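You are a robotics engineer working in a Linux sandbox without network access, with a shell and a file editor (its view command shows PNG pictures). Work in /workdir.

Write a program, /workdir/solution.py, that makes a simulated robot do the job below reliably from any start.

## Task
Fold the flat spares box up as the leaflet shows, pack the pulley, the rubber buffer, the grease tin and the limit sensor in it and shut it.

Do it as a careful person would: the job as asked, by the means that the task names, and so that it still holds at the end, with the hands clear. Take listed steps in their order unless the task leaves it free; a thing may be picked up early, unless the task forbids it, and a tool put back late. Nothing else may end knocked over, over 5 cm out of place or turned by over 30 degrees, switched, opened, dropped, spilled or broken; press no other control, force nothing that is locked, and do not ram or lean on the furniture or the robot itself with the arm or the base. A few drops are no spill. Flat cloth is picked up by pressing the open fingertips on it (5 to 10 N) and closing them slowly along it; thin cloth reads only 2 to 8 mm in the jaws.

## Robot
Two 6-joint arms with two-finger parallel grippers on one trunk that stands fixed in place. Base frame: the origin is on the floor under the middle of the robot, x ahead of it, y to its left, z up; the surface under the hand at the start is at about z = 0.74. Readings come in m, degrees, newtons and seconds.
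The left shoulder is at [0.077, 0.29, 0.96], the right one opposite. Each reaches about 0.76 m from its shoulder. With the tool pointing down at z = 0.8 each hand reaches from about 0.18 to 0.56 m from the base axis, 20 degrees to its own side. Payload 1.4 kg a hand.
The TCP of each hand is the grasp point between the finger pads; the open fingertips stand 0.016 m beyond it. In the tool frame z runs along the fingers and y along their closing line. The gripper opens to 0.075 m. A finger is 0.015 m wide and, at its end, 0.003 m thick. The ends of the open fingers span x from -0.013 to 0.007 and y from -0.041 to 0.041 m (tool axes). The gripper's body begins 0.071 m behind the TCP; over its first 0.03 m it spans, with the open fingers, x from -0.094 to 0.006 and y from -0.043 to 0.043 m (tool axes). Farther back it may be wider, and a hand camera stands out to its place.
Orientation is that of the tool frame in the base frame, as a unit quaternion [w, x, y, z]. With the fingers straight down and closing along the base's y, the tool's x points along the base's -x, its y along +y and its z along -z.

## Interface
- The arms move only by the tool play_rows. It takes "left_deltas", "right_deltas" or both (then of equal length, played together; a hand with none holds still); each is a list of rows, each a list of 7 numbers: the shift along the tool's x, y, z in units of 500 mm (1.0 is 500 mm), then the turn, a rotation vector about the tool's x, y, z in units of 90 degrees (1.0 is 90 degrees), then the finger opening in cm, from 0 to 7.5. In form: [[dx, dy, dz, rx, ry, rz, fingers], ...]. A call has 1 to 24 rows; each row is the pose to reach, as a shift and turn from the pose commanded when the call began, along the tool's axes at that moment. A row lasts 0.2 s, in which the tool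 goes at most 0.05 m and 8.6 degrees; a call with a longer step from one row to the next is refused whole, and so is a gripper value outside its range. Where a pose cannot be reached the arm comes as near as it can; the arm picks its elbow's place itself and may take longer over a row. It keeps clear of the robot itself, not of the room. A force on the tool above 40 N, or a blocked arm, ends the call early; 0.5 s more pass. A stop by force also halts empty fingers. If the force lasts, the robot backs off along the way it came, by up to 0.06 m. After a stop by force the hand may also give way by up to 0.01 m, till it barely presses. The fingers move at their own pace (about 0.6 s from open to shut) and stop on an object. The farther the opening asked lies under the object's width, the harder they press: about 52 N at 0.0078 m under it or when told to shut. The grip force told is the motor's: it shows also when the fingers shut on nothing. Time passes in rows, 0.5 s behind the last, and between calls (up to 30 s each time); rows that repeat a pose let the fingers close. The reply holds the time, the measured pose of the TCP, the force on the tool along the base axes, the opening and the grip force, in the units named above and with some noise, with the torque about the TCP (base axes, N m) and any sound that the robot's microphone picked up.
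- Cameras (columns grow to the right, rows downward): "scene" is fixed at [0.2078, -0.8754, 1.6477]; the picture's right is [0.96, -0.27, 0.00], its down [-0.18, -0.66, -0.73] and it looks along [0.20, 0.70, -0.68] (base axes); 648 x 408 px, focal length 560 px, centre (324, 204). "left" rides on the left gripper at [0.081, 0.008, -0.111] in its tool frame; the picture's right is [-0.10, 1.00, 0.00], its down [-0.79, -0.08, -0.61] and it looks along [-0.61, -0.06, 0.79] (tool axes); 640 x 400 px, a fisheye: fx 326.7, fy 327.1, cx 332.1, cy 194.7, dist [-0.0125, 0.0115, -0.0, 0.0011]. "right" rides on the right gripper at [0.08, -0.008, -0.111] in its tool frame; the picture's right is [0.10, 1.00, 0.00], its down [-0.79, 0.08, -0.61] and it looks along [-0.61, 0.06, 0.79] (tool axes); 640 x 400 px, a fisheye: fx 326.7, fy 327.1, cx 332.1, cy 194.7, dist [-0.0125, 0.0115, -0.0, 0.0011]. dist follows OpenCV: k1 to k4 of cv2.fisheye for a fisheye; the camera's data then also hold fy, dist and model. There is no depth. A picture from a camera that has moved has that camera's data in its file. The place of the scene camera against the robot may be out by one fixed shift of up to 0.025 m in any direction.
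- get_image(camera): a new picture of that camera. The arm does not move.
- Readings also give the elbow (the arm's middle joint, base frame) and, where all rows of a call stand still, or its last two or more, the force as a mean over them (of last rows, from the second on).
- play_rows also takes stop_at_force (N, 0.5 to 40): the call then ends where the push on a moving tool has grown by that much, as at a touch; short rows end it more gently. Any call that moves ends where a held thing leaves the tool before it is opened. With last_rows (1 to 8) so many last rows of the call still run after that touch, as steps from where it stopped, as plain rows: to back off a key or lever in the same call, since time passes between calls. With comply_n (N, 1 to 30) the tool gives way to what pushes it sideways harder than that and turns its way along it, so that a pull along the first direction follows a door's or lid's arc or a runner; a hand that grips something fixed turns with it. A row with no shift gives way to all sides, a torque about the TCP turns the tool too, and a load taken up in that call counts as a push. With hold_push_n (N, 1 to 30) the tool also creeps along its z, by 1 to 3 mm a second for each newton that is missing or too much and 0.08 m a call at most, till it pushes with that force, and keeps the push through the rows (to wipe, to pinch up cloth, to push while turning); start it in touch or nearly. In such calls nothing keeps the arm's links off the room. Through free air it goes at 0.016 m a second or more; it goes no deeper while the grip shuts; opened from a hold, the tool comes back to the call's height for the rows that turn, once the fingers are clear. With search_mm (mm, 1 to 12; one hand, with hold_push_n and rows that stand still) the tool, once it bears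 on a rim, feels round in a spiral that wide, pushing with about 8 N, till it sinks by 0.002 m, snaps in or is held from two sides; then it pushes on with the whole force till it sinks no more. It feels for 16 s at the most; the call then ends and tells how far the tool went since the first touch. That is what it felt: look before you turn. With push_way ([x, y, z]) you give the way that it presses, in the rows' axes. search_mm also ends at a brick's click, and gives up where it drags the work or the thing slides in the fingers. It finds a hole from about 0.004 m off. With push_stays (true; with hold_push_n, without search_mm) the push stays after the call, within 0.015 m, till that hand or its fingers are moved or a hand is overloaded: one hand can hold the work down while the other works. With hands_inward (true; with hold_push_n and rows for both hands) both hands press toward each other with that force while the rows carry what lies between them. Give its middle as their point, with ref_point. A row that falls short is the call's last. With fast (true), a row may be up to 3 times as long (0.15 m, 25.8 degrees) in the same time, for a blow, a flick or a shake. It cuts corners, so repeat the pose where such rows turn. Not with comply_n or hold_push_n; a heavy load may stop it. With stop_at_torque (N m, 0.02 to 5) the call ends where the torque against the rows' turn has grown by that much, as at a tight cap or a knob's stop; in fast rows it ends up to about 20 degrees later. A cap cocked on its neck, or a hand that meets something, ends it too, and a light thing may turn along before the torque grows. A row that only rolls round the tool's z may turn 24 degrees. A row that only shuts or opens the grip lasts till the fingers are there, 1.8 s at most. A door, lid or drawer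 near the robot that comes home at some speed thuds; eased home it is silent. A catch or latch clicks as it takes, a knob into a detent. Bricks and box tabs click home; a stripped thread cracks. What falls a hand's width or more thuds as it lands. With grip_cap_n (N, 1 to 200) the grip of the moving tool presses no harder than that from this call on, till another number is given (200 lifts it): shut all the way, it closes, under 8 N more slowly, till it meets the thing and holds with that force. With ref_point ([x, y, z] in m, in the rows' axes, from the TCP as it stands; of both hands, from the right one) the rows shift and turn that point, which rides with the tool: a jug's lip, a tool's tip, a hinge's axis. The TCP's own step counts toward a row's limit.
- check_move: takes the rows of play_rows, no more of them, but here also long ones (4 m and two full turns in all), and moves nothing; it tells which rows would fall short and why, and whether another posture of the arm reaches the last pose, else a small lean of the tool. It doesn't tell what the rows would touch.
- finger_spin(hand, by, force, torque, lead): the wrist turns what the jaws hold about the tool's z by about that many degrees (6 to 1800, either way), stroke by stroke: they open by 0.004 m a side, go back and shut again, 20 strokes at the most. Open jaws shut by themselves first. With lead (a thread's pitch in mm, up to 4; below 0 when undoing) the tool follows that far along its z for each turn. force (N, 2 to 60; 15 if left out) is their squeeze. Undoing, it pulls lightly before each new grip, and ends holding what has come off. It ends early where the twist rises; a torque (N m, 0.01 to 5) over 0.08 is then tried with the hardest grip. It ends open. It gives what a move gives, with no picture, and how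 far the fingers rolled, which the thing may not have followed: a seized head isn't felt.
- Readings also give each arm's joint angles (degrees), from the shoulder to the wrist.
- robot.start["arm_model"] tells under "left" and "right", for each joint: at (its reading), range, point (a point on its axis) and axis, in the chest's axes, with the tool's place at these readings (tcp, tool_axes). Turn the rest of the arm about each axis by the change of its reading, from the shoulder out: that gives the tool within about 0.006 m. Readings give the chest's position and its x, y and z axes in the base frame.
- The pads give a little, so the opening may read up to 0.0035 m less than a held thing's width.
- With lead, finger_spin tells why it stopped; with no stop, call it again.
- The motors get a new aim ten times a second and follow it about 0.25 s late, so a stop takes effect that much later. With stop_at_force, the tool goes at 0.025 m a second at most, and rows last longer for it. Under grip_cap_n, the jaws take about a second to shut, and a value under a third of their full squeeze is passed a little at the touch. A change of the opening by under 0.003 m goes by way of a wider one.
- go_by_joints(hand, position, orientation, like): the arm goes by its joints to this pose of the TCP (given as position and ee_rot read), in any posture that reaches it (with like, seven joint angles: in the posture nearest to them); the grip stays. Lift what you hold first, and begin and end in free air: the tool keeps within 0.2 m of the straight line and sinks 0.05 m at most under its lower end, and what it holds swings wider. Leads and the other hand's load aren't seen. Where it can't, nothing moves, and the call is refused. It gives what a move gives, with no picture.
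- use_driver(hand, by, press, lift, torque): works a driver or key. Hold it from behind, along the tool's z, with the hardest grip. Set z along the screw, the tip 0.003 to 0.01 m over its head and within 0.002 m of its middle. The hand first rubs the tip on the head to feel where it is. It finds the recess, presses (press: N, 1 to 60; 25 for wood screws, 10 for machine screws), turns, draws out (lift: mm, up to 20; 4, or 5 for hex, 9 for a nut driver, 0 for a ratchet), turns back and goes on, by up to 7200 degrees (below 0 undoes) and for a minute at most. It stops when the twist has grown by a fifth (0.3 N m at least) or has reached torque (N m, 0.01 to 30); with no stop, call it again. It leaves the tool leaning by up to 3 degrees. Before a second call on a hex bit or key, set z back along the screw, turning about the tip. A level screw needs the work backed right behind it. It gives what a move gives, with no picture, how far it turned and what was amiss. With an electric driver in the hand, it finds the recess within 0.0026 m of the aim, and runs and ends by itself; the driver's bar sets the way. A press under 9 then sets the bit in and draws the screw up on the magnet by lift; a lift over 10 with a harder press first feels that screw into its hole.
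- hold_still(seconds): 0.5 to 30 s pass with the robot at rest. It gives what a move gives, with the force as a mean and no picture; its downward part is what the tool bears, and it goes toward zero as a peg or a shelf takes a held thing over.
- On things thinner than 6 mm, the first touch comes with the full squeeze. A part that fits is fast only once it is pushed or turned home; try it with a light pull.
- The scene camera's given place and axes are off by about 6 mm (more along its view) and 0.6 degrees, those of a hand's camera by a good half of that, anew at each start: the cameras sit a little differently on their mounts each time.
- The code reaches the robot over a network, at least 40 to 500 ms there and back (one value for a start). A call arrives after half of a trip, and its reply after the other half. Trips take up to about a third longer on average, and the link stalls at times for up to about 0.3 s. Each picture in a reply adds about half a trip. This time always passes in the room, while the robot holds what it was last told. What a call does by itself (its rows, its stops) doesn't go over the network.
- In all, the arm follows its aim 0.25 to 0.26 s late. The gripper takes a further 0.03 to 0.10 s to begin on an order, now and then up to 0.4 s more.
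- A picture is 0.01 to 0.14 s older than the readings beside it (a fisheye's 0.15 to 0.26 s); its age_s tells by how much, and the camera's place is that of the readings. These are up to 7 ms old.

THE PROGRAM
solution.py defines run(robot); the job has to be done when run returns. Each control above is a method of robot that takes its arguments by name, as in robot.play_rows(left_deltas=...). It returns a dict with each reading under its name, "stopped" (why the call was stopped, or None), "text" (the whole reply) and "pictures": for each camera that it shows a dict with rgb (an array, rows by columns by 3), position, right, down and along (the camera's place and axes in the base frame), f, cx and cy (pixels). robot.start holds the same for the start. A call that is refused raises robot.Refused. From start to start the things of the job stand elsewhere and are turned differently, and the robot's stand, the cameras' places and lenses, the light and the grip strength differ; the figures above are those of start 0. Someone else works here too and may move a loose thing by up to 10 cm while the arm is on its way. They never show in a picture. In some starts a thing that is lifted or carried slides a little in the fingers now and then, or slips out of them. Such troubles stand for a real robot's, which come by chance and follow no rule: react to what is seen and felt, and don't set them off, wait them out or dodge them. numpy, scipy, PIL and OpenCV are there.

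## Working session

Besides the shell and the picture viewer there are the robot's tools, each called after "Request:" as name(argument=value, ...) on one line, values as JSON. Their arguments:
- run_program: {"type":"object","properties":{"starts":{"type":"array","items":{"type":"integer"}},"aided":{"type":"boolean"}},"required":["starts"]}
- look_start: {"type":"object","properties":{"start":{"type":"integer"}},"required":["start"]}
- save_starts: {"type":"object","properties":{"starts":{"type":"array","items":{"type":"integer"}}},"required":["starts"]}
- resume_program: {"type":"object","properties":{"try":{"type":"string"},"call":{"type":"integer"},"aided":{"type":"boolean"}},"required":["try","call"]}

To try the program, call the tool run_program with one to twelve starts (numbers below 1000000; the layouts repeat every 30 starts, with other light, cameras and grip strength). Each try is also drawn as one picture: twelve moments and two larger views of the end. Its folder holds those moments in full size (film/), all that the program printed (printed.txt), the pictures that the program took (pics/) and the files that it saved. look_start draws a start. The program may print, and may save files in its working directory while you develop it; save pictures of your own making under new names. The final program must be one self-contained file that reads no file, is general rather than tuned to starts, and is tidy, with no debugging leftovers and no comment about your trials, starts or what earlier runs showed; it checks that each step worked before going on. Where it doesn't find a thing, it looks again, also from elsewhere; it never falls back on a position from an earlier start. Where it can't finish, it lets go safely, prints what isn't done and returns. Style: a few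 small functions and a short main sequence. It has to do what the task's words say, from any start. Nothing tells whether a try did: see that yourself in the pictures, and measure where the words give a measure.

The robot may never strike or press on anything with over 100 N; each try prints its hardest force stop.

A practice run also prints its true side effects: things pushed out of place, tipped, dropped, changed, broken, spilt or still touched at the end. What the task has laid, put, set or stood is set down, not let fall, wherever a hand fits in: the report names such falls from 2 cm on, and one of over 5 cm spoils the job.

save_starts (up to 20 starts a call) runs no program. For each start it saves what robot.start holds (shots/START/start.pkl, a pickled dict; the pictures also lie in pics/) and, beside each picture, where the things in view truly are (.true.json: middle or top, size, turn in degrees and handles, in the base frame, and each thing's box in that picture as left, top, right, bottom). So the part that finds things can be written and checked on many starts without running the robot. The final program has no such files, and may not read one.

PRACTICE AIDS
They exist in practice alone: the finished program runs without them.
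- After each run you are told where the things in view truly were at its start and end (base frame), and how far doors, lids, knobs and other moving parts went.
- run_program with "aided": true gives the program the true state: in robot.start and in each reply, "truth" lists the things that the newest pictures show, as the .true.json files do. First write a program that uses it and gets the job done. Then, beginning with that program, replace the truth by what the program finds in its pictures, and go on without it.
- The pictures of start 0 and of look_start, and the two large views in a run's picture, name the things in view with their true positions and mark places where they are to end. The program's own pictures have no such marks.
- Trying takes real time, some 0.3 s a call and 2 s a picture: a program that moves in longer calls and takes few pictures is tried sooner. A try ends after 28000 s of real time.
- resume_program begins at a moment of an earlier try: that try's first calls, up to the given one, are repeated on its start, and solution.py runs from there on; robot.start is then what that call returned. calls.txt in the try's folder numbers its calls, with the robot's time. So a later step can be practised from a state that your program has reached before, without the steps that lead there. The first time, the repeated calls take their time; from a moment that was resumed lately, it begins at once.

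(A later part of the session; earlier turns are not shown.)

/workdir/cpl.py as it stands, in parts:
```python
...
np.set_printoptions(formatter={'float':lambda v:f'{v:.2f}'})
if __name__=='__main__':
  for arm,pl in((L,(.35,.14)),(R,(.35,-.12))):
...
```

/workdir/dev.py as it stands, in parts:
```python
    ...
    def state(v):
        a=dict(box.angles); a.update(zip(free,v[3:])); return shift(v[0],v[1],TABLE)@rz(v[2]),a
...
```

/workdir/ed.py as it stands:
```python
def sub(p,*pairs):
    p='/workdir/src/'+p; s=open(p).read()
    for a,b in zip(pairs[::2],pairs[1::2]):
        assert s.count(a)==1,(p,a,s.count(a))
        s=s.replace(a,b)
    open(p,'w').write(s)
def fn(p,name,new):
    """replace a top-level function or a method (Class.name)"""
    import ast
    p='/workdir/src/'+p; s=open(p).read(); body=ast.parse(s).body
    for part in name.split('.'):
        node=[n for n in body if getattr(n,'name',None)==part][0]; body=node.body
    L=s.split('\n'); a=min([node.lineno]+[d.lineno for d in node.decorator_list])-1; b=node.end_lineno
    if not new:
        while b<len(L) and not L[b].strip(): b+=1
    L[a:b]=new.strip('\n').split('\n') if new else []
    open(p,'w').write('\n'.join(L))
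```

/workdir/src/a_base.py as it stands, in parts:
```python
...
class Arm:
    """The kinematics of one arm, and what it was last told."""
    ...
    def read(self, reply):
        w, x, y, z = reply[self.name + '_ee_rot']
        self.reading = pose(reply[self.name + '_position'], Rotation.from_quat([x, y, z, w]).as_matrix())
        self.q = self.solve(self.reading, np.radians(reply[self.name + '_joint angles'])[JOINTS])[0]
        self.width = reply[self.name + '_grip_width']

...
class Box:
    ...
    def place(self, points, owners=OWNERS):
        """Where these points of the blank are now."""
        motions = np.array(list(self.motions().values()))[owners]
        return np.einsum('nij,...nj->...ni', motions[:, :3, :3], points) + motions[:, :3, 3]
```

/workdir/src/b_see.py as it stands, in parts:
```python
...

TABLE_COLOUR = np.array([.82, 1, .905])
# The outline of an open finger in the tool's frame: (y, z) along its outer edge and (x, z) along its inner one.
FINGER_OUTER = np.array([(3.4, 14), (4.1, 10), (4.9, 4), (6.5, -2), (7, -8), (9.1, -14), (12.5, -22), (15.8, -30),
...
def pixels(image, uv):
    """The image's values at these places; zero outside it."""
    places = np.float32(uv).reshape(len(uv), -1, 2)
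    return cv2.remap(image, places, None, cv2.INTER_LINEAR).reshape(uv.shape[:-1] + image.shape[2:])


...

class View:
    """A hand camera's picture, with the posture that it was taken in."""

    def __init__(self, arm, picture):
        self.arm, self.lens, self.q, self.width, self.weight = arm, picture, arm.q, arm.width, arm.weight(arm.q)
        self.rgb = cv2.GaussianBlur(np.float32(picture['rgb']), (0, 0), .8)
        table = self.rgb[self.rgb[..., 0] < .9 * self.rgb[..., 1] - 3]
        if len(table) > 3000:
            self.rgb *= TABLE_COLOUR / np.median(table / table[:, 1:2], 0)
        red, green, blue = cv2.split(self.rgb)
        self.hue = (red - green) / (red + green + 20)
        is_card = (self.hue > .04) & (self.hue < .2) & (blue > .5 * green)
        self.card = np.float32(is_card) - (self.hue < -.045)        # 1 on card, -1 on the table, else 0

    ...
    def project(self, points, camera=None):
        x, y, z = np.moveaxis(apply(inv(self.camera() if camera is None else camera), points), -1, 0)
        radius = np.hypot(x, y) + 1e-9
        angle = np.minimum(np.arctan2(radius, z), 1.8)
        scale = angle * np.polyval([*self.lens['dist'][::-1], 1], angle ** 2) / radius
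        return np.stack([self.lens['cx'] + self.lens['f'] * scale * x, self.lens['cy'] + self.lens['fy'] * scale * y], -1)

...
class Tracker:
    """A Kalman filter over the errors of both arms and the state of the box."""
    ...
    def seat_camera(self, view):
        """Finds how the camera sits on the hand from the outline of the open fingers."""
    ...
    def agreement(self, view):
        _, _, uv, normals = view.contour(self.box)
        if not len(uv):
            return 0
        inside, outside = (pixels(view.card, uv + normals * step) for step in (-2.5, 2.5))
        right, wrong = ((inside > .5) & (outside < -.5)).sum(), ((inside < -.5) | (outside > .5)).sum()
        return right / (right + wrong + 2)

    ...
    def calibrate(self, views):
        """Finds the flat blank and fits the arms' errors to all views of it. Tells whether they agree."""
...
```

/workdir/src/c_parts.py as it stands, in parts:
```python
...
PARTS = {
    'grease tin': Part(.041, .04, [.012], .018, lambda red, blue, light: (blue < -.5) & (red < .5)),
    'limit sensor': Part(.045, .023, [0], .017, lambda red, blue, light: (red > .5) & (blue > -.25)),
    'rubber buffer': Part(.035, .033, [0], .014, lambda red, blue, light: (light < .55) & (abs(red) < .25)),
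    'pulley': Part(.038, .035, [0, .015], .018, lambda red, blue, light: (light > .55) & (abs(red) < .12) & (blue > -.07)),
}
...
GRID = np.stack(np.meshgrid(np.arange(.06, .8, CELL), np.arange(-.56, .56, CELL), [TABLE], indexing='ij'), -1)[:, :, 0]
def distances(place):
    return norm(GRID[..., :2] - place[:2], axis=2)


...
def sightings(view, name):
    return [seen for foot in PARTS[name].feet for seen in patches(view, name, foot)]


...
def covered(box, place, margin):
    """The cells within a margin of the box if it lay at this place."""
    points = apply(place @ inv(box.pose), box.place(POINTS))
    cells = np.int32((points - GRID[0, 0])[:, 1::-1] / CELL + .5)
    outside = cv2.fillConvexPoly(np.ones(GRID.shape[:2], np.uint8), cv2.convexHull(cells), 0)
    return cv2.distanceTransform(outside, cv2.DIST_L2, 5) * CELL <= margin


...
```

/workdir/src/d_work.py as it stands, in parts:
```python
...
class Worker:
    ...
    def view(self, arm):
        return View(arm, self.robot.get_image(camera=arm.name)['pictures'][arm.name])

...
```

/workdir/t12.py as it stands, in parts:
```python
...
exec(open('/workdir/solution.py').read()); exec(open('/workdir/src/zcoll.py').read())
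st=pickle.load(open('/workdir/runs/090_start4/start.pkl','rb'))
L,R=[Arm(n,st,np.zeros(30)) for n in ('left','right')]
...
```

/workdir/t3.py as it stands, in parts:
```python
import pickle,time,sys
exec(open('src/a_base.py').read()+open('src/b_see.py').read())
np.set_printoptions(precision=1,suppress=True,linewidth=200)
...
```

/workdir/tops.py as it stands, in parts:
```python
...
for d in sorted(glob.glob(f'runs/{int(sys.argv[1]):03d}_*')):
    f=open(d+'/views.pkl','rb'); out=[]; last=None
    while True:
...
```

```bash
cd /workdir && cat > t13.py <<'E'
import pickle,sys,glob,cv2,numpy as np,json
exec(''.join(open(f).read() for f in sorted(glob.glob('/workdir/src/[a-g]_*.py'))))
def load(d):
    st=pickle.load(open(d+'/start.pkl','rb')); f=open(d+'/views.pkl','rb'); V=[]
    while True:
        try: V.append(pickle.load(f))
        except EOFError: break
    return st,V
def mkview(arm,v,d):
    p=glob.glob(f"{d}/pics/{v['call']:03d}_{v['arm']}.png")[0]
    arm.q,arm.width=v['q'],v['width']
    return View(arm,{**v['lens'],'rgb':cv2.imread(p)[...,::-1].copy()})
if __name__=='__main__':
    d=sys.argv[1]; st,V=load(d); t=Tracker(); arms={n:Arm(n,st,t.state[s]) for n,s in Tracker.ARMS.items()}
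    views=[mkview(arms[v['arm']],v,d) for v in V[:8]]
    rows=[]
    for v in views[2:6]:
        rows.append(np.hstack([v.lens['rgb'],np.uint8(np.repeat(v.card[...,None]*127+128,3,2))]))
    im=np.vstack([np.hstack(rows[:2]),np.hstack(rows[2:])])
    cv2.imwrite('v/a.png',cv2.resize(im,None,fx=.6,fy=.6,interpolation=cv2.INTER_AREA)[...,::-1])
E
python3 t13.py runs/098_start36
```

```text
Traceback (most recent call last):
  File "/workdir/t13.py", line 15, in <module>
    views=[mkview(arms[v['arm']],v,d) for v in V[:8]]
           ~~~~~~^^^^^^^^^^^^^^^^^^^^
  File "/workdir/t13.py", line 10, in mkview
    p=glob.glob(f"{d}/pics/{v['call']:03d}_{v['arm']}.png")[0]
      ~~~~~~~~~~~~~~~~~~~~~~~~~~~~~~~~~~~~~~~~~~~~~~~~~~~~~^^^
IndexError: list index out of range
```

View /workdir/v/a.png

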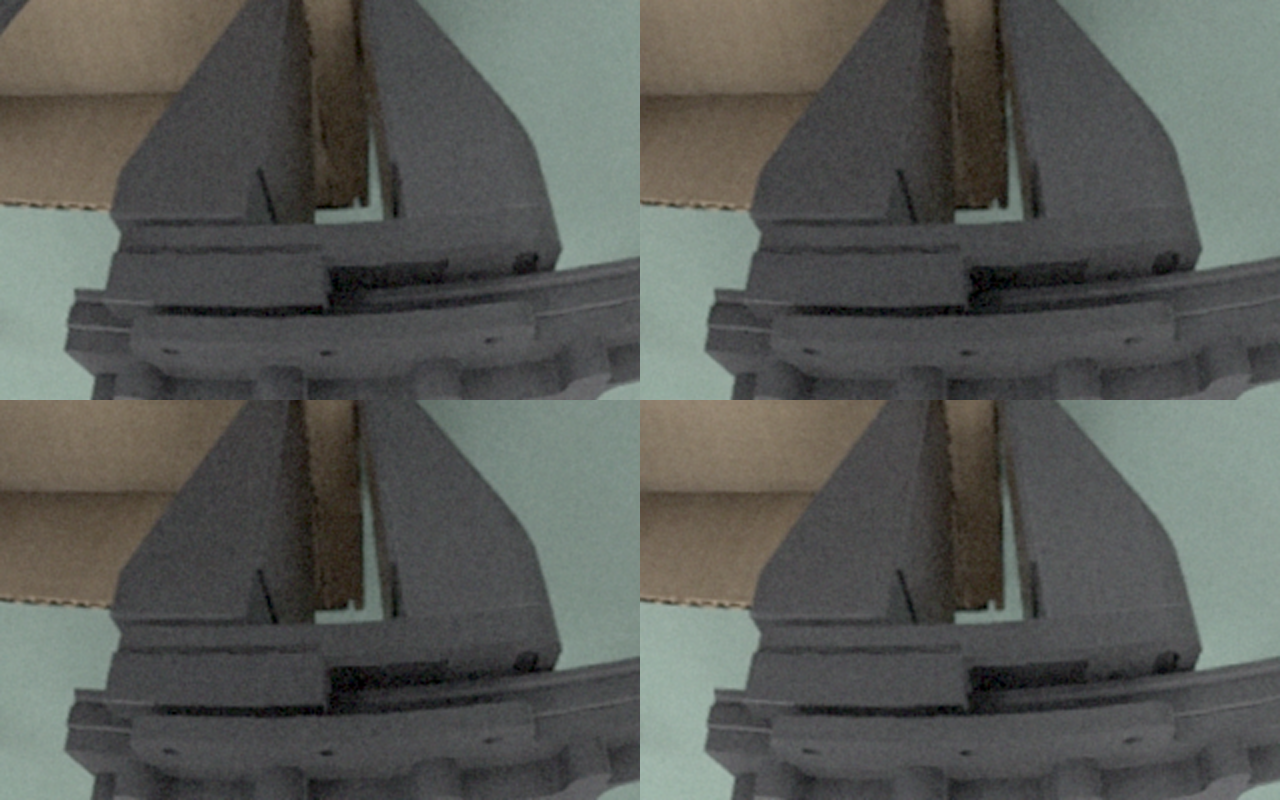

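```bash
cd /workdir && ls runs/098_start36/pics | grep png | head -14 | tr '\n' ' '; python3 - <<'E'
from t13 import *
st,V=load('runs/098_start36'); print([(v['call'],v['arm']) for v in V[:10]])
E
```

```text
000_left.png 000_right.png 000_scene.png 002_left.png 003_right.png 005_left.png 006_right.png 009_left.png 010_right.png 012_left.png 013_right.png 016_left.png 017_right.png 019_left.png [(2, 'left'), (3, 'right'), (5, 'left'), (6, 'right'), (8, 'left'), (9, 'right'), (11, 'left'), (12, 'right'), (14, 'left'), (15, 'right')]
```

```bash
cd /workdir && python3 - <<'E'
s=open('t13.py').read()
s=s.replace("    return st,V\n","    P=[p for p in sorted(glob.glob(d+'/pics/*.png')) if '000_' not in p and 'scene' not in p]\n    for v,p in zip(V,P): v['path']=p; assert v['arm'] in p\n    return st,V\n").replace('''    p=glob.glob(f"{d}/pics/{v['call']:03d}_{v['arm']}.png")[0]\n''',"    p=v['path']\n")
open('t13.py','w').write(s)
E
python3 t13.py runs/098_start36
```

```text
(no output)
```

View /workdir/v/a.png

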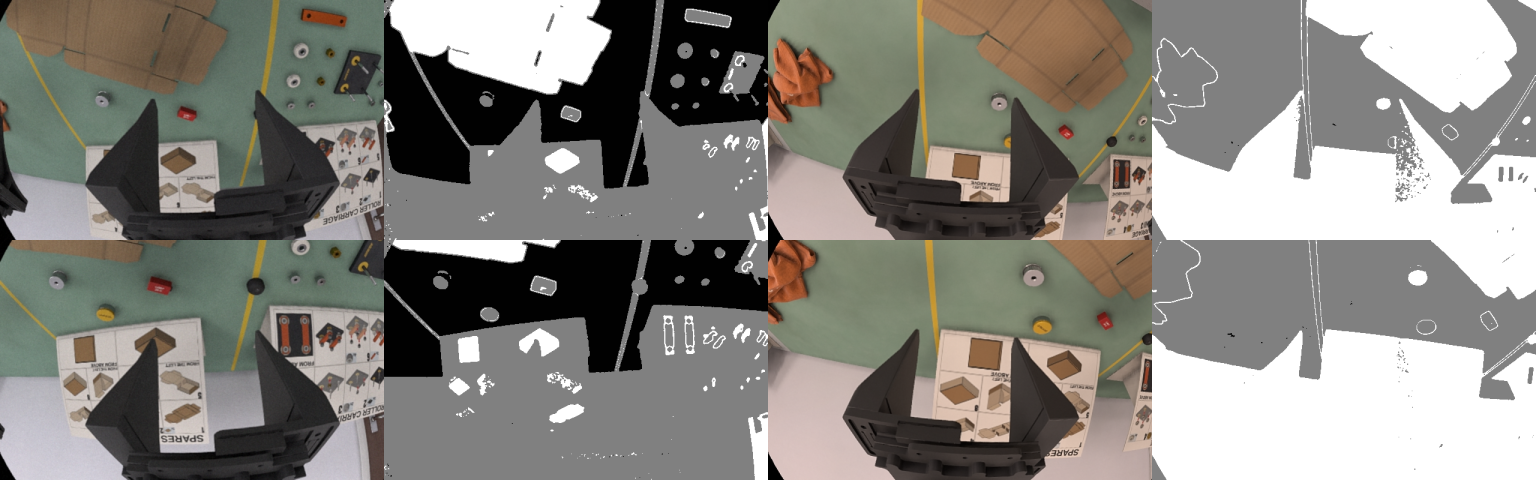

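Request:
save_starts(starts=[100,101,102,103,104,105,106,107,108,109,110,111,112,113,114,115,116,117,118,119])

```text
shots/100: start.pkl, pics/000_scene.true.json, pics/000_right.true.json, pics/000_left.true.json
shots/101: start.pkl, pics/000_scene.true.json, pics/000_right.true.json, pics/000_left.true.json
shots/102: start.pkl, pics/000_scene.true.json, pics/000_right.true.json, pics/000_left.true.json
shots/103: start.pkl, pics/000_scene.true.json, pics/000_right.true.json, pics/000_left.true.json
shots/104: start.pkl, pics/000_scene.true.json, pics/000_right.true.json, pics/000_left.true.json
shots/105: start.pkl, pics/000_scene.true.json, pics/000_right.true.json, pics/000_left.true.json
shots/106: start.pkl, pics/000_scene.true.json, pics/000_right.true.json, pics/000_left.true.json
shots/107: start.pkl, pics/000_scene.true.json, pics/000_right.true.json, pics/000_left.true.json
shots/108: start.pkl, pics/000_scene.true.json, pics/000_right.true.json, pics/000_left.true.json
shots/109: start.pkl, pics/000_scene.true.json, pics/000_right.true.json, pics/000_left.true.json
shots/110: start.pkl, pics/000_scene.true.json, pics/000_right.true.json, pics/000_left.true.json
shots/111: start.pkl, pics/000_scene.true.json, pics/000_right.true.json, pics/000_left.true.json
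shots/112: start.pkl, pics/000_scene.true.json, pics/000_right.true.json, pics/000_left.true.json
shots/113: start.pkl, pics/000_scene.true.json, pics/000_right.true.json, pics/000_left.true.json
shots/114: start.pkl, pics/000_scene.true.json, pics/000_right.true.json, pics/000_left.true.json
shots/115: start.pkl, pics/000_scene.true.json, pics/000_right.true.json, pics/000_left.true.json
shots/116: start.pkl, pics/000_scene.true.json, pics/000_right.true.json, pics/000_left.true.json
shots/117: start.pkl, pics/000_scene.true.json, pics/000_right.true.json, pics/000_left.true.json
shots/118: start.pkl, pics/000_scene.true.json, pics/000_right.true.json, pics/000_left.true.json
shots/119: start.pkl, pics/000_scene.true.json, pics/000_right.true.json, pics/000_left.true.json
```

```bash
cd /workdir && cat > t14.py <<'E'
import glob,cv2,numpy as np
np.set_printoptions(precision=3,suppress=True,linewidth=200)
seen={}
for p in glob.glob('runs/*/pics/000_[lr]*.png')+glob.glob('shots/*/pics/000_[lr]*.png'):
    s=p.split('/')[1].split('start')[-1]; seen[(int(s),p.split('_')[-1][0])]=p
R=[]
for k,p in sorted(seen.items()):
    rgb=cv2.GaussianBlur(np.float32(cv2.imread(p)[...,::-1]),(0,0),.8)
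    g=rgb[345:395,230:430].mean((0,1)); n=rgb*g[1]/g
    t=n[n[...,0]<.9*n[...,1]-3]
    if len(t)<3000: print(k,'few',len(t)); continue
    R.append([*k[:1],k[1]=='l',*(g/g[1])[[0,2]],g[1],*np.median(t/t[:,1:2],0)[[0,2]],np.median(t[:,1]),len(t)])
R=np.array(R); print(len(R)); print(R[:,2:].min(0)); print(R[:,2:].mean(0)); print(R[:,2:].max(0)); print(R[:,2:].std(0))
print(R[np.argsort(-R[:,2])[:6]]); print(R[np.argsort(R[:,2])[:3]]); print(R[np.argsort(R[:,7])[[0,1,-2,-1]]])
E
python3 t14.py; cat src/c_parts.py
```

```text
120
[    0.9       0.906    15.384     0.794     0.85     71.818 46427.   ]
[    1.004     1.036    36.553     0.823     0.878   108.991 93266.092]
[     1.152      1.132     58.558      0.873      0.927    141.581 127980.   ]
[    0.039     0.037     7.955     0.011     0.013    16.034 11550.537]
[[  118.        0.        1.152     0.906    39.363     0.804     0.906    91.591 93885.   ]
 [   36.        0.        1.148     0.948    42.018     0.811     0.885   128.233 96694.   ]
 [  111.        0.        1.077     1.009    42.447     0.818     0.881   127.342 82428.   ]
 [  115.        0.        1.058     0.993    42.994     0.808     0.897   111.8   90402.   ]
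 [   41.        1.        1.058     1.043    15.384     0.797     0.862    71.818 86321.   ]
 [   13.        0.        1.058     0.993    29.566     0.811     0.889    92.773 93432.   ]]
[[  102.        0.        0.9       1.107    44.64      0.838     0.867   131.916 85174.   ]
 [  103.        1.        0.913     1.051    23.309     0.842     0.87     85.437 86517.   ]
 [   20.        0.        0.936     1.       56.596     0.873     0.906   130.731 46427.   ]]
[[    41.         1.         1.058      1.043     15.384      0.797      0.862     71.818  86321.   ]
 [    28.         1.         0.972      1.059     22.826      0.826      0.862     74.544 101921.   ]
 [    18.         0.         0.997      1.035     48.08       0.826      0.881    138.831  82291.   ]
 [    12.         0.         0.975      1.032     50.976      0.832      0.878    141.581  84522.   ]]


# ---------------------------------------------------------------- the parts and the table

# Length and width of its coloured part, the heights at which that may begin and at which it ends, and its colour
# test on the logarithms of red and blue against green and on the brightness against the table's.
Part = namedtuple('Part', 'length width feet top test')
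PARTS = {
    'grease tin': Part(.041, .04, [.012], .018, lambda red, blue, light: (blue < -.5) & (red < .5)),
    'limit sensor': Part(.045, .023, [0], .017, lambda red, blue, light: (red > .5) & (blue > -.25)),
    'rubber buffer': Part(.035, .033, [0], .014, lambda red, blue, light: (light < .55) & (abs(red) < .25)),
    'pulley': Part(.038, .035, [0, .015], .018, lambda red, blue, light: (light > .55) & (abs(red) < .12) & (blue > -.07)),
}
Sighting = namedtuple('Sighting', 'score place heading')

CELL = .002
GRID = np.stack(np.meshgrid(np.arange(.06, .8, CELL), np.arange(-.56, .56, CELL), [TABLE], indexing='ij'), -1)[:, :, 0]


def distances(place):
    return norm(GRID[..., :2] - place[:2], axis=2)


def blobs(mask):
    """The patches of a mask, without its pinholes and thin lines."""
    mask = cv2.morphologyEx(np.uint8(mask), cv2.MORPH_CLOSE, np.ones((3, 3), np.uint8))
    cv2.fillPoly(mask, cv2.findContours(mask, cv2.RETR_EXTERNAL, cv2.CHAIN_APPROX_SIMPLE)[0], 1)
    mask = cv2.morphologyEx(mask, cv2.MORPH_OPEN, cv2.getStructuringElement(cv2.MORPH_ELLIPSE, (9, 9)))
    count, labels = cv2.connectedComponents(mask)
    return (labels == label for label in range(1, count))


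def footprint(cells, smear):
    """Width, length and heading of the thing that covers these cells when its height smears it along a vector."""
    cells, way = cells - cells.mean(0), smear / (norm(smear) + 1e-9)
    cells = cells - np.outer(cells @ way, way) * min(.9, .9 * norm(smear) / (4 * (cells @ way).std()))
    spans, directions = np.linalg.eigh(np.cov(cells.T))
    return *(4 * np.sqrt(spans)), bearing(directions[:, 1])


def sightings(view, name):
    return [seen for foot in PARTS[name].feet for seen in patches(view, name, foot)]


def patches(view, name, foot):
    """The patches in a view that look like this part, scored by size, surroundings and nearness."""
    part, found, eye = PARTS[name], [], view.camera()[:3, 3]
    uv = view.project(GRID + (foot + part.top) / 2 * UP)
    red, green, blue = cv2.split(pixels(view.rgb, uv) + 4)
    ground = np.float32(abs(pixels(view.card, uv)) > .5)
    light = green * cv2.blur(ground, (61, 61)) / (cv2.blur(green * ground, (61, 61)) + 1e-3)
    for blob in blobs(part.test(np.log(red / green), np.log(blue / green), light) & (green > 4.5)):
        place = GRID[blob].mean(0)
        smear = (place - eye)[:2] / (eye[2] - TABLE) * (part.top - foot)
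        width, length, heading = footprint(GRID[blob][:, :2], smear)
        misfit = max(abs(np.log([width / part.width, length / part.length])))
        if misfit > .25 or norm(place - eye) > .52:
            continue
        around = ground[abs(distances(place) - (part.length + norm(smear)) / 2 - .0095) < .0035].mean()
        hub = cv2.blur(light, (5, 5))[distances(place[:2] + smear / 2) < .009].min()
        is_roller = name == 'pulley' and hub <= .61 * np.percentile(light[blob], 75)     # guide rollers have a dark hub
        if around > .5 and not is_roller:
            found.append(Sighting(around - 2 * misfit - norm(place - eye), place, heading))
    return found


def free_table(views, box, parts):
    """The cells of the table that hold nothing but the blank and its parts."""
    seen = np.array([pixels(view.card, view.project(GRID)) for view in views])
    square = np.ones((9, 9), np.uint8)
    green = cv2.morphologyEx(np.uint8((seen < -.5).any(0)), cv2.MORPH_OPEN, square)
    table = cv2.fillConvexPoly(np.zeros_like(green), cv2.convexHull(cv2.findNonZero(green)), 1)
    ours = covered(box, box.pose, .012) | np.any([distances(part.place) < .045 for part in parts.values()], 0)
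    return table & cv2.morphologyEx(green | ours, cv2.MORPH_CLOSE, square)


def covered(box, place, margin):
    """The cells within a margin of the box if it lay at this place."""
    points = apply(place @ inv(box.pose), box.place(POINTS))
    cells = np.int32((points - GRID[0, 0])[:, 1::-1] / CELL + .5)
    outside = cv2.fillConvexPoly(np.ones(GRID.shape[:2], np.uint8), cv2.convexHull(cells), 0)
    return cv2.distanceTransform(outside, cv2.DIST_L2, 5) * CELL <= margin


def nearest_room(free, wish, near, far, right, left):
    """The place nearest to the one wished for that has this much free table on its four sides."""
    near, far, right, left = (int(length / CELL) for length in (near, far, right, left))
    room = cv2.erode(np.uint8(free), np.ones((near + far + 1, right + left + 1), np.uint8), anchor=(right, near),
                     borderValue=0)
    if not room.any():
        raise Mishap('there is no room on the table')
    return GRID[room > 0][distances(wish)[room > 0].argmin()]
```

```bash
cd /workdir && cat > t15.py <<'E'
import glob,cv2,numpy as np
np.set_printoptions(precision=3,suppress=True,linewidth=200)
for d in sorted(glob.glob('runs/098_*'))+sorted(glob.glob('runs/091_start2*')):
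    R=[]; few=0
    for p in sorted(glob.glob(d+'/pics/*_[lr]*.png'))[::2]:
        rgb=cv2.GaussianBlur(np.float32(cv2.imread(p)[...,::-1]),(0,0),.8)
        g=rgb[345:395,230:430].mean((0,1)); n=rgb*g[1]/g
        t=n[n[...,0]<.93*n[...,1]-3]
        if len(t)<3000: few+=1; continue
        R.append([*np.median(t/t[:,1:2],0)[[0,2]],g[1],len(t)])
    R=np.array(R); print(d[5:],few,len(R),R.min(0),R.max(0)[:3])
E
python3 t15.py
```

```text
098_start21 0 44 [    0.813     0.873    22.99  12806.   ] [ 0.854  0.909 49.895]
098_start30 0 41 [    0.795     0.858    22.096 40390.   ] [ 0.888  0.952 46.709]
098_start31 0 35 [    0.801     0.86     19.48  21071.   ] [ 0.878  0.924 42.549]
098_start32 0 86 [    0.79      0.863    16.73  38713.   ] [ 0.838  0.914 29.257]
098_start36 0 41 [    0.81      0.873    40.748 67045.   ] [ 0.869  0.911 58.641]
098_start37 0 39 [    0.8       0.867    26.083 26681.   ] [ 0.854  0.929 56.169]
098_start39 0 41 [    0.821     0.861    23.273 44456.   ] [ 0.854  0.91  43.848]
098_start40 0 36 [    0.828     0.863    26.804 31289.   ] [ 0.856  0.895 44.2  ]
098_start41 0 36 [    0.797     0.862    14.223 19894.   ] [ 0.836  0.903 35.121]
098_start49 0 28 [    0.819     0.863    23.211 51555.   ] [ 0.862  0.909 37.073]
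098_start59 0 36 [    0.79      0.875    19.46  38635.   ] [ 0.885  0.936 43.044]
098_start8 0 43 [    0.823     0.859    24.026 16175.   ] [ 0.853  0.908 44.232]
091_start20 0 35 [    0.824     0.862    25.791 17829.   ] [ 0.864  0.895 49.447]
091_start21 0 37 [    0.81      0.87     23.247 13407.   ] [ 0.841  0.911 52.72 ]
091_start22 0 34 [    0.808     0.873    23.672 29468.   ] [ 0.845  0.917 44.873]
091_start25 0 37 [    0.823     0.857    29.492 17292.   ] [ 0.847  0.892 44.08 ]
091_start27 0 36 [    0.81      0.871    21.09  46393.   ] [ 0.877  0.923 43.604]
091_start29 0 39 [    0.813     0.855    17.118 34443.   ] [ 0.853  0.903 32.526]
```

```bash
cd /workdir && cat > /tmp/e2.py <<'E'
from ed import *
sub('b_see.py',"""TABLE_COLOUR = np.array([.82, 1, .905])
""","""TABLE_COLOUR, GRIPPER_COLOUR = np.array([.82, 1, .905]), np.array([1, 1, 1.025])
GRIPPER = np.s_[345:395, 230:430]       # where the gripper's grey body shows in its camera's picture
""","""        self.rgb = cv2.GaussianBlur(np.float32(picture['rgb']), (0, 0), .8)
        table = self.rgb[self.rgb[..., 0] < .9 * self.rgb[..., 1] - 3]
        if len(table) > 3000:
            self.rgb *= TABLE_COLOUR / np.median(table / table[:, 1:2], 0)
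""","""        self.rgb = balanced(cv2.GaussianBlur(np.float32(picture['rgb']), (0, 0), .8))
""","""class View:""",'''def balanced(rgb):
    """The picture without its colour cast: roughly by the grey gripper, then finely by the green table."""
    grey = rgb[GRIPPER].mean((0, 1)) + .5
    rgb *= GRIPPER_COLOUR * grey[1] / grey
    table = rgb[rgb[..., 0] < .93 * rgb[..., 1] - 3]
    if len(table) > 3000:
        rgb *= TABLE_COLOUR / np.median(table / table[:, 1:2], 0)
    return rgb


class View:''')
E
PYTHONPATH=. python3 /tmp/e2.py; cat > t16.py <<'E'
from t13 import *
np.set_printoptions(precision=3,suppress=True,linewidth=200)
for d in sys.argv[1:]:
    st,V=load(d); t=Tracker(); arms={n:Arm(n,st,t.state[s]) for n,s in Tracker.ARMS.items()}
    views=[mkview(arms[v['arm']],v,d) for v in V[:8]]
    for v in views[2:6]: t.seat_camera(v)
    ok=t.calibrate(views); T={k:x for v in V[:8] for k,x in v['truth'].items()}
    print(d,ok,np.array([t.agreement(v) for v in views]),t.box.state[:2]-T['flat spares box']['centre'][:2])
    for n in PARTS:
        s=[x for v in views for x in sightings(v,n)]
        print('  ',n,len(s),s and (max(s,key=lambda s:s.score).place[:2]-T[n]['centre'][:2]))
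E
python3 t16.py runs/098_start36; grep -n -E "pick|SAVE|MISHAP" runs/098_start32/out.txt | sed -n 5,20p; python3 - <<'E'
from t13 import *
st,V=load('runs/098_start32')
print([(v['call'],v['tag'][:6],v['arm'][0],np.round(v['truth']['pulley']['centre'][:2],3).tolist()) for v in V if 'pulley' in v['truth'] and (v['call']<15 or 285<v['call']<345)])
E
```

```text
runs/098_start36 True [0.968 0.974 0.978 0.855 0.977 0.972 0.983 0.987] [-0.005 -0.009]
   grease tin 2 [-0.006 -0.016]
   limit sensor 4 [-0.003 -0.015]
   rubber buffer 2 [ 0.001 -0.014]
   pulley 8 [-0.007 -0.013]
6:36 pick pulley left lean5 w32.2 err [-0 -1]
22:117 == SAVE fold_sides [356 29 1] cpu 9
33:146 == SAVE fold_ears [357 30 1] cpu 12
43:187 == SAVE fold_front [356 40 -0] cpu 13
56:259 == SAVE fold_lid_flaps [355 105 1] cpu 17
63:278 == SAVE square_back_ears [333 2 0] cpu 19
64:283 pick limit sensor left lean15 w44.5 err [-5 1]
66:292 pick grease tin right lean10 w39.8 err [1 1]
68:301 pick rubber buffer right lean5 w33.0 err [1 2]
70:320 pick pulley None err [-5 3]
71:341 MISHAP not found: pulley
73:375 MISHAP not found: pulley
75:409 MISHAP not found: pulley
77:443 MISHAP not found: pulley
79:471 pick pulley None err [-2 0]
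80:492 MISHAP not found: pulley
[(2, 'look_a', 'l', [0.419, 0.218]), (3, 'look_a', 'r', [0.419, 0.218]), (5, 'look_a', 'l', [0.419, 0.218]), (6, 'look_a', 'r', [0.419, 0.218]), (8, 'look_a', 'l', [0.419, 0.218]), (9, 'look_a', 'r', [0.419, 0.218]), (11, 'look_a', 'l', [0.419, 0.218]), (12, 'look_a', 'r', [0.419, 0.218]), (290, 'pick_u', 'r', [0.427, 0.27]), (294, 'carry', 'r', [0.427, 0.27]), (299, 'pick_u', 'r', [0.427, 0.27]), (303, 'carry', 'r', [0.427, 0.27]), (308, 'pick_u', 'l', [0.427, 0.27]), (310, 'look_a', 'l', [0.427, 0.27]), (311, 'look_a', 'r', [0.427, 0.27]), (313, 'look_a', 'l', [0.427, 0.27]), (314, 'look_a', 'r', [0.427, 0.27]), (316, 'look_a', 'l', [0.427, 0.27]), (317, 'look_a', 'r', [0.427, 0.27]), (319, 'look_a', 'l', [0.427, 0.27]), (320, 'look_a', 'r', [0.427, 0.27]), (323, 'pick_u', 'l', [0.427, 0.27]), (325, 'look_a', 'l', [0.427, 0.27]), (326, 'look_a', 'r', [0.427, 0.27]), (328, 'look_a', 'l', [0.427, 0.27]), (329, 'look_a', 'r', [0.427, 0.27]), (331, 'look_a', 'l', [0.427, 0.27]), (332, 'look_a', 'r', [0.427, 0.27]), (334, 'look_a', 'l', [0.427, 0.27]), (335, 'look_a', 'r', [0.427, 0.27]), (337, 'look_a', 'l', [0.427, 0.27]), (338, 'look_a', 'r', [0.427, 0.27]), (340, 'look_a', 'l', [0.427, 0.27]), (341, 'look_a', 'r', [0.427, 0.27])]
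```

```bash
cd /workdir && cat src/e_carry.py; python3 - <<'E'
from t13 import *
d='runs/098_start32'; st,V=load(d)
ims=[cv2.imread(v['path']) for v in V if v['call'] in (5,308,316)]
fr=cv2.imread(d+'/free.png'); fr=cv2.resize(fr,(640,400),interpolation=cv2.INTER_NEAREST)
cv2.imwrite('v/a.png',np.vstack([np.hstack(ims[:2]),np.hstack([ims[2],fr])]))
E
sed -n 1,8p runs/098_start32/out.txt | cut -c1-250
```

```text
# ---------------------------------------------------------------- carrying the parts

SLOTS = np.array([(x, y, CARD) for x in (.027, -.025) for y in (-.026, .026)])


def grasp_tip(place, heading, lean):
    """The fingertips round a part that stands at this place."""
    return leaning(place + .009 * UP, heading, lean) @ shift(z=.006 / cos(lean) - .004 * sin(lean))


def choose_grasp(bot, name, onward=()):
    """The arm, heading, lean and finger opening with which a part, and the places `onward`, are reached most upright."""
    _, place, lying = bot.parts[name]
    for lean in range(5, 55, 5):
        for arm in sorted(bot.arms, key=lambda arm: norm(place - arm.points[0])):
            heading, width = arm.bearing(place), PARTS[name].width
            if name == 'limit sensor':
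                quarters = round((heading - lying) / 90)
                heading, width = lying + 90 * quarters, .044 if quarters % 2 else .024
            tips = [grasp_tip(place, heading, lean - 5)] + [grasp_tip(other, arm.bearing(other), lean - 5) for other in onward]
            if all(arm.reaches(shift(z=height) @ tip) for tip in tips for height in (0, .06)):
                return arm, heading, lean, width + .02
    raise Mishap(f'the {name} is out of reach')


def pick_up(bot, name, onward):
    """Looks at a part from close by and grips it. Gives the arm and its lean, or None."""
    arm, heading, lean, opening = choose_grasp(bot, name, onward)
    place = bot.parts[name].place
    bot.park(bot.left if arm is bot.right else bot.right)
    bot.go(arm, raised(Way(grasp_tip(place, heading, lean) @ shift(z=-.03), .075), .025))
    seen = sightings(bot.view(arm), name)
    if not seen:
        find_parts(bot, [name])
        return None
    bot.parts[name] = max(seen, key=lambda s: s.score - 3 * norm(s.place - place))
    if norm(bot.parts[name].place - place) > .015:
        return None
    if name == 'limit sensor':
        heading += (bot.parts[name].heading - heading + 45) % 90 - 45
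    grasp = Way(grasp_tip(bot.parts[name].place, heading, lean), opening)
    bot.move({arm: [raised(grasp, .028), grasp]}, speed=.1)
    bot.move({arm: [Way(grasp.tip)]}, settle=3, grip_cap_n=20)
    if arm.width > .012:
        return arm, lean
    bot.hover(arm, [grasp, raised(grasp, .06)], grip_cap_n=200)


def free_slot(bot):
    return max(SLOTS, key=lambda slot: min([.045] + [norm(slot - taken) for taken in bot.packed.values()]))


def carry(bot, name, spot=None):
    """One go at taking a part to a spot on the table or, without one, into the box."""
    grasp = pick_up(bot, name, [] if spot is None else [spot])
    if not grasp:
        return
    arm, lean = grasp
    source, width, height = arm.way, arm.width, .06 if spot is None else .028

    def place():
        return apply(bot.box.pose, free_slot(bot)) if spot is None else spot

    def goal():
        stance = (bot.box['heading'], max(min(lean, 10), lean - 18)) if spot is None else (arm.bearing(spot), lean)
        return Way(grasp_tip(place() + .001 * UP, *stance))

    try:
        bot.move({arm: [raised(source, height), raised(goal(), height)]})
        if spot is None:
            bot.look(arm)
    except Mishap:
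        bot.move({arm: [raised(source, height), source]}, speed=.1)
        raise
    if arm.width > .012:
        bot.move({arm: [raised(goal(), height - .01), goal()]}, speed=.1, settle=2)
    held, free = arm.width > .012, Way(arm.way.tip, width + .01, rows=3)
    bot.hover(arm, [free, Way(raised(goal(), height + .005).tip, free.grip)], grip_cap_n=200)
    bot.parts[name] = bot.parts[name]._replace(place=place())
    if not held:
        find_parts(bot, [name])


def clear_way(bot, goal):
    """Moves the parts that lie where the box is to be slid and worked on."""
    path = [between(bot.box.pose, goal, share) for share in np.linspace(0, 1, 6)[1:]]
    needed = np.any([covered(bot.box, place, .02) for place in path], 0) | covered(bot.box, goal, .042)

    def aside(name):
        return not needed[distances(bot.parts[name].place) < CELL].any()

    def move_aside(name):
        room = bot.free & ~needed
        for other in PARTS.keys() - {name}:
            room &= distances(bot.parts[other].place) > .05
        carry(bot, name, nearest_room(room, bot.parts[name].place, .008, .03, .02, .02))

    for name in loose_parts(bot):
        insist(f'the {name} could not be moved out of the way', lambda: aside(name), lambda: move_aside(name), 5)

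12 gauge [-1 -1 1] {'tin': (array([0, -0]), 0.67), 'sensor': (array([-3, 1]), 0.58), 'buffer': (array([0, 1]), 0.7), 'pulley': (array([-3, 1]), 0.39)} edge 0.132
12 == SAVE survey [248 19 7] cpu 4
17 pick grease tin right lean10 w39.8 err [-0 1]
23 pick rubber buffer None err [3 5]
28 pick rubber buffer right lean5 w33.0 err [2 2]
36 pick pulley left lean5 w32.2 err [-0 -1]
45   ! resync left
46 drag_blank l 0.99 d[-1 -0 -1]   
```

View /workdir/v/a.png

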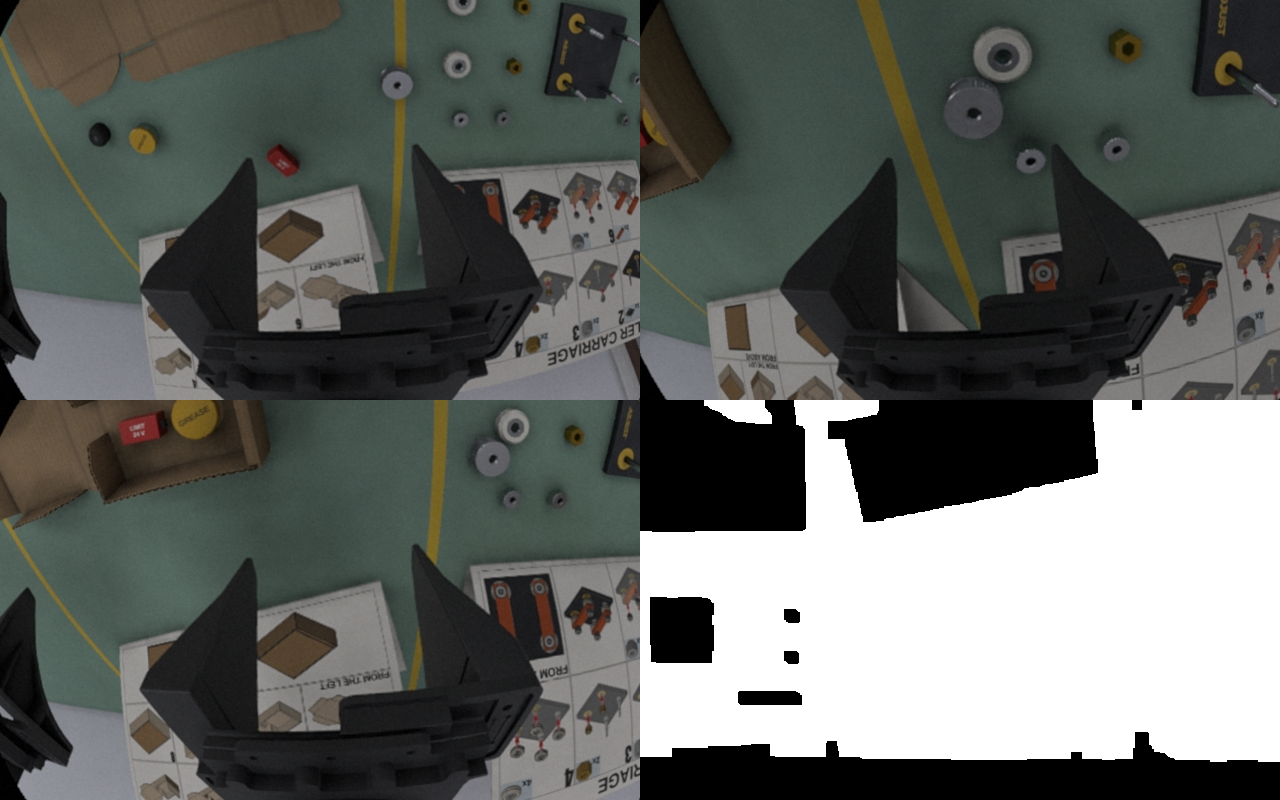

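```bash
cd /workdir && cat > /tmp/e3.py <<'E'
from ed import *
fn('c_parts.py','blobs','''def disc(size):
    return cv2.getStructuringElement(cv2.MORPH_ELLIPSE, (size, size))


def blobs(mask):
    """The patches of a mask, without its pinholes and thin lines, and parted where they only touch."""
    mask = cv2.morphologyEx(np.uint8(mask), cv2.MORPH_CLOSE, np.ones((3, 3), np.uint8))
    cv2.fillPoly(mask, cv2.findContours(mask, cv2.RETR_EXTERNAL, cv2.CHAIN_APPROX_SIMPLE)[0], 1)
    count, labels = cv2.connectedComponents(cv2.erode(mask, disc(9)))
    return (cv2.dilate(np.uint8(labels == label), disc(9)) > 0 for label in range(1, count))
''')
E
PYTHONPATH=. python3 /tmp/e3.py; cat > t17.py <<'E'
from t13 import *
np.set_printoptions(precision=3,suppress=True,linewidth=200)
ims=[]
for d in sorted(glob.glob('runs/098_*')):
    st,V=load(d); t=Tracker(); arms={n:Arm(n,st,t.state[s]) for n,s in Tracker.ARMS.items()}
    views=[mkview(arms[v['arm']],v,d) for v in V[:8]]
    for v in views[2:6]: t.seat_camera(v)
    ok=t.calibrate(views); T={k:x for v in V[:8] for k,x in v['truth'].items()}
    g=t.box.state[:2]-T['flat spares box']['centre'][:2]; parts={}
    out=[]
    for n in PARTS:
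        s=[x for v in views for x in sightings(v,n)]
        if s: parts[n]=max(s,key=lambda s:s.score)
        out.append((len(s),s and int(1000*norm(parts[n].place[:2]-T[n]['centre'][:2]-g)),sum(norm(x.place[:2]-T[n]['centre'][:2]-g)>.025 for x in s)))
    print(d,ok,np.array([t.agreement(v) for v in views]).min().round(2),[tuple(int(x or 0) for x in o) for o in out])
    seen = np.array([pixels(view.card, view.project(GRID)) for view in views])
    pickle.dump((seen,covered(t.box,t.box.pose,.012),{k:tuple(v) for k,v in parts.items()},t.box.state,T),open(d+'/seen.pkl','wb'))
    if d.endswith('32'):
        for v in V:
            if 305<v['call']<330:
                t.state[:]=v['state']; print('   ',v['call'],[s.place[:2] for s in sightings(mkview(arms[v['arm']],v,d),'pulley')],end='')
        print()
E
python3 t17.py; cat > t18.py <<'E'
from t13 import *
ims=[]
for d in sorted(glob.glob('runs/098_*')):
    seen,cov,parts,state,T=pickle.load(open(d+'/seen.pkl','rb'))
    square = np.ones((9, 9), np.uint8)
    green = cv2.morphologyEx(np.uint8((seen < -.5).any(0)), cv2.MORPH_OPEN, square)
    table = cv2.fillConvexPoly(np.zeros_like(green), cv2.convexHull(cv2.findNonZero(green)), 1)
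    ours = cov | np.any([distances(p[1]) < .045 for p in parts.values()], 0)
    a=table & cv2.morphologyEx(green | ours, cv2.MORPH_CLOSE, square)
    b=table & cv2.morphologyEx(green | ours, cv2.MORPH_CLOSE, disc(7))
    c=green|ours
    ims.append(np.dstack([a,b,c])[::-1,::-1]*255)
im=np.vstack([np.hstack(ims[i:i+3]) for i in range(0,12,3)])
cv2.imwrite('v/a.png',cv2.resize(im,None,fx=.8,fy=.8,interpolation=cv2.INTER_AREA))
E
python3 t18.py
```

```text
runs/098_start21 True 0.9 [(7, 2, 0), (2, 4, 0), (3, 3, 0), (6, 3, 0)]
runs/098_start30 True 0.0 [(7, 6, 0), (3, 3, 0), (6, 3, 0), (8, 1, 0)]
runs/098_start31 True 0.95 [(7, 7, 0), (3, 10, 0), (3, 5, 0), (6, 5, 0)]
runs/098_start32 True 0.0 [(6, 0, 0), (6, 3, 0), (6, 0, 0), (5, 2, 0)]
    308 [array([0.422, 0.272]), array([0.419, 0.272])]    310 []    311 []    313 []    314 []    316 [array([0.421, 0.272]), array([0.419, 0.268])]    317 []    319 [array([0.423, 0.27 ]), array([0.42 , 0.272])]    320 []    323 [array([0.422, 0.27 ]), array([0.418, 0.271])]    325 [array([0.419, 0.27 ])]    326 []    328 []    329 []
runs/098_start36 True 0.85 [(2, 7, 0), (4, 6, 0), (2, 7, 0), (8, 4, 0)]
runs/098_start37 True 0.92 [(5, 0, 0), (4, 8, 0), (5, 1, 0), (4, 3, 0)]
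runs/098_start39 True 0.0 [(6, 2, 0), (5, 2, 0), (6, 6, 0), (2, 4, 0)]
runs/098_start40 True 0.97 [(4, 1, 0), (4, 4, 0), (5, 1, 0), (2, 1, 0)]
runs/098_start41 True 0.57 [(3, 3, 0), (4, 3, 0), (4, 1, 0), (5, 0, 1)]
runs/098_start49 True 0.87 [(2, 6, 0), (4, 4, 0), (4, 4, 0), (3, 2, 0)]
runs/098_start59 True 0.56 [(2, 3, 0), (4, 9, 0), (3, 5, 0), (5, 2, 0)]
runs/098_start8 True 0.96 [(7, 5, 0), (4, 7, 0), (2, 3, 0), (5, 2, 0)]
```

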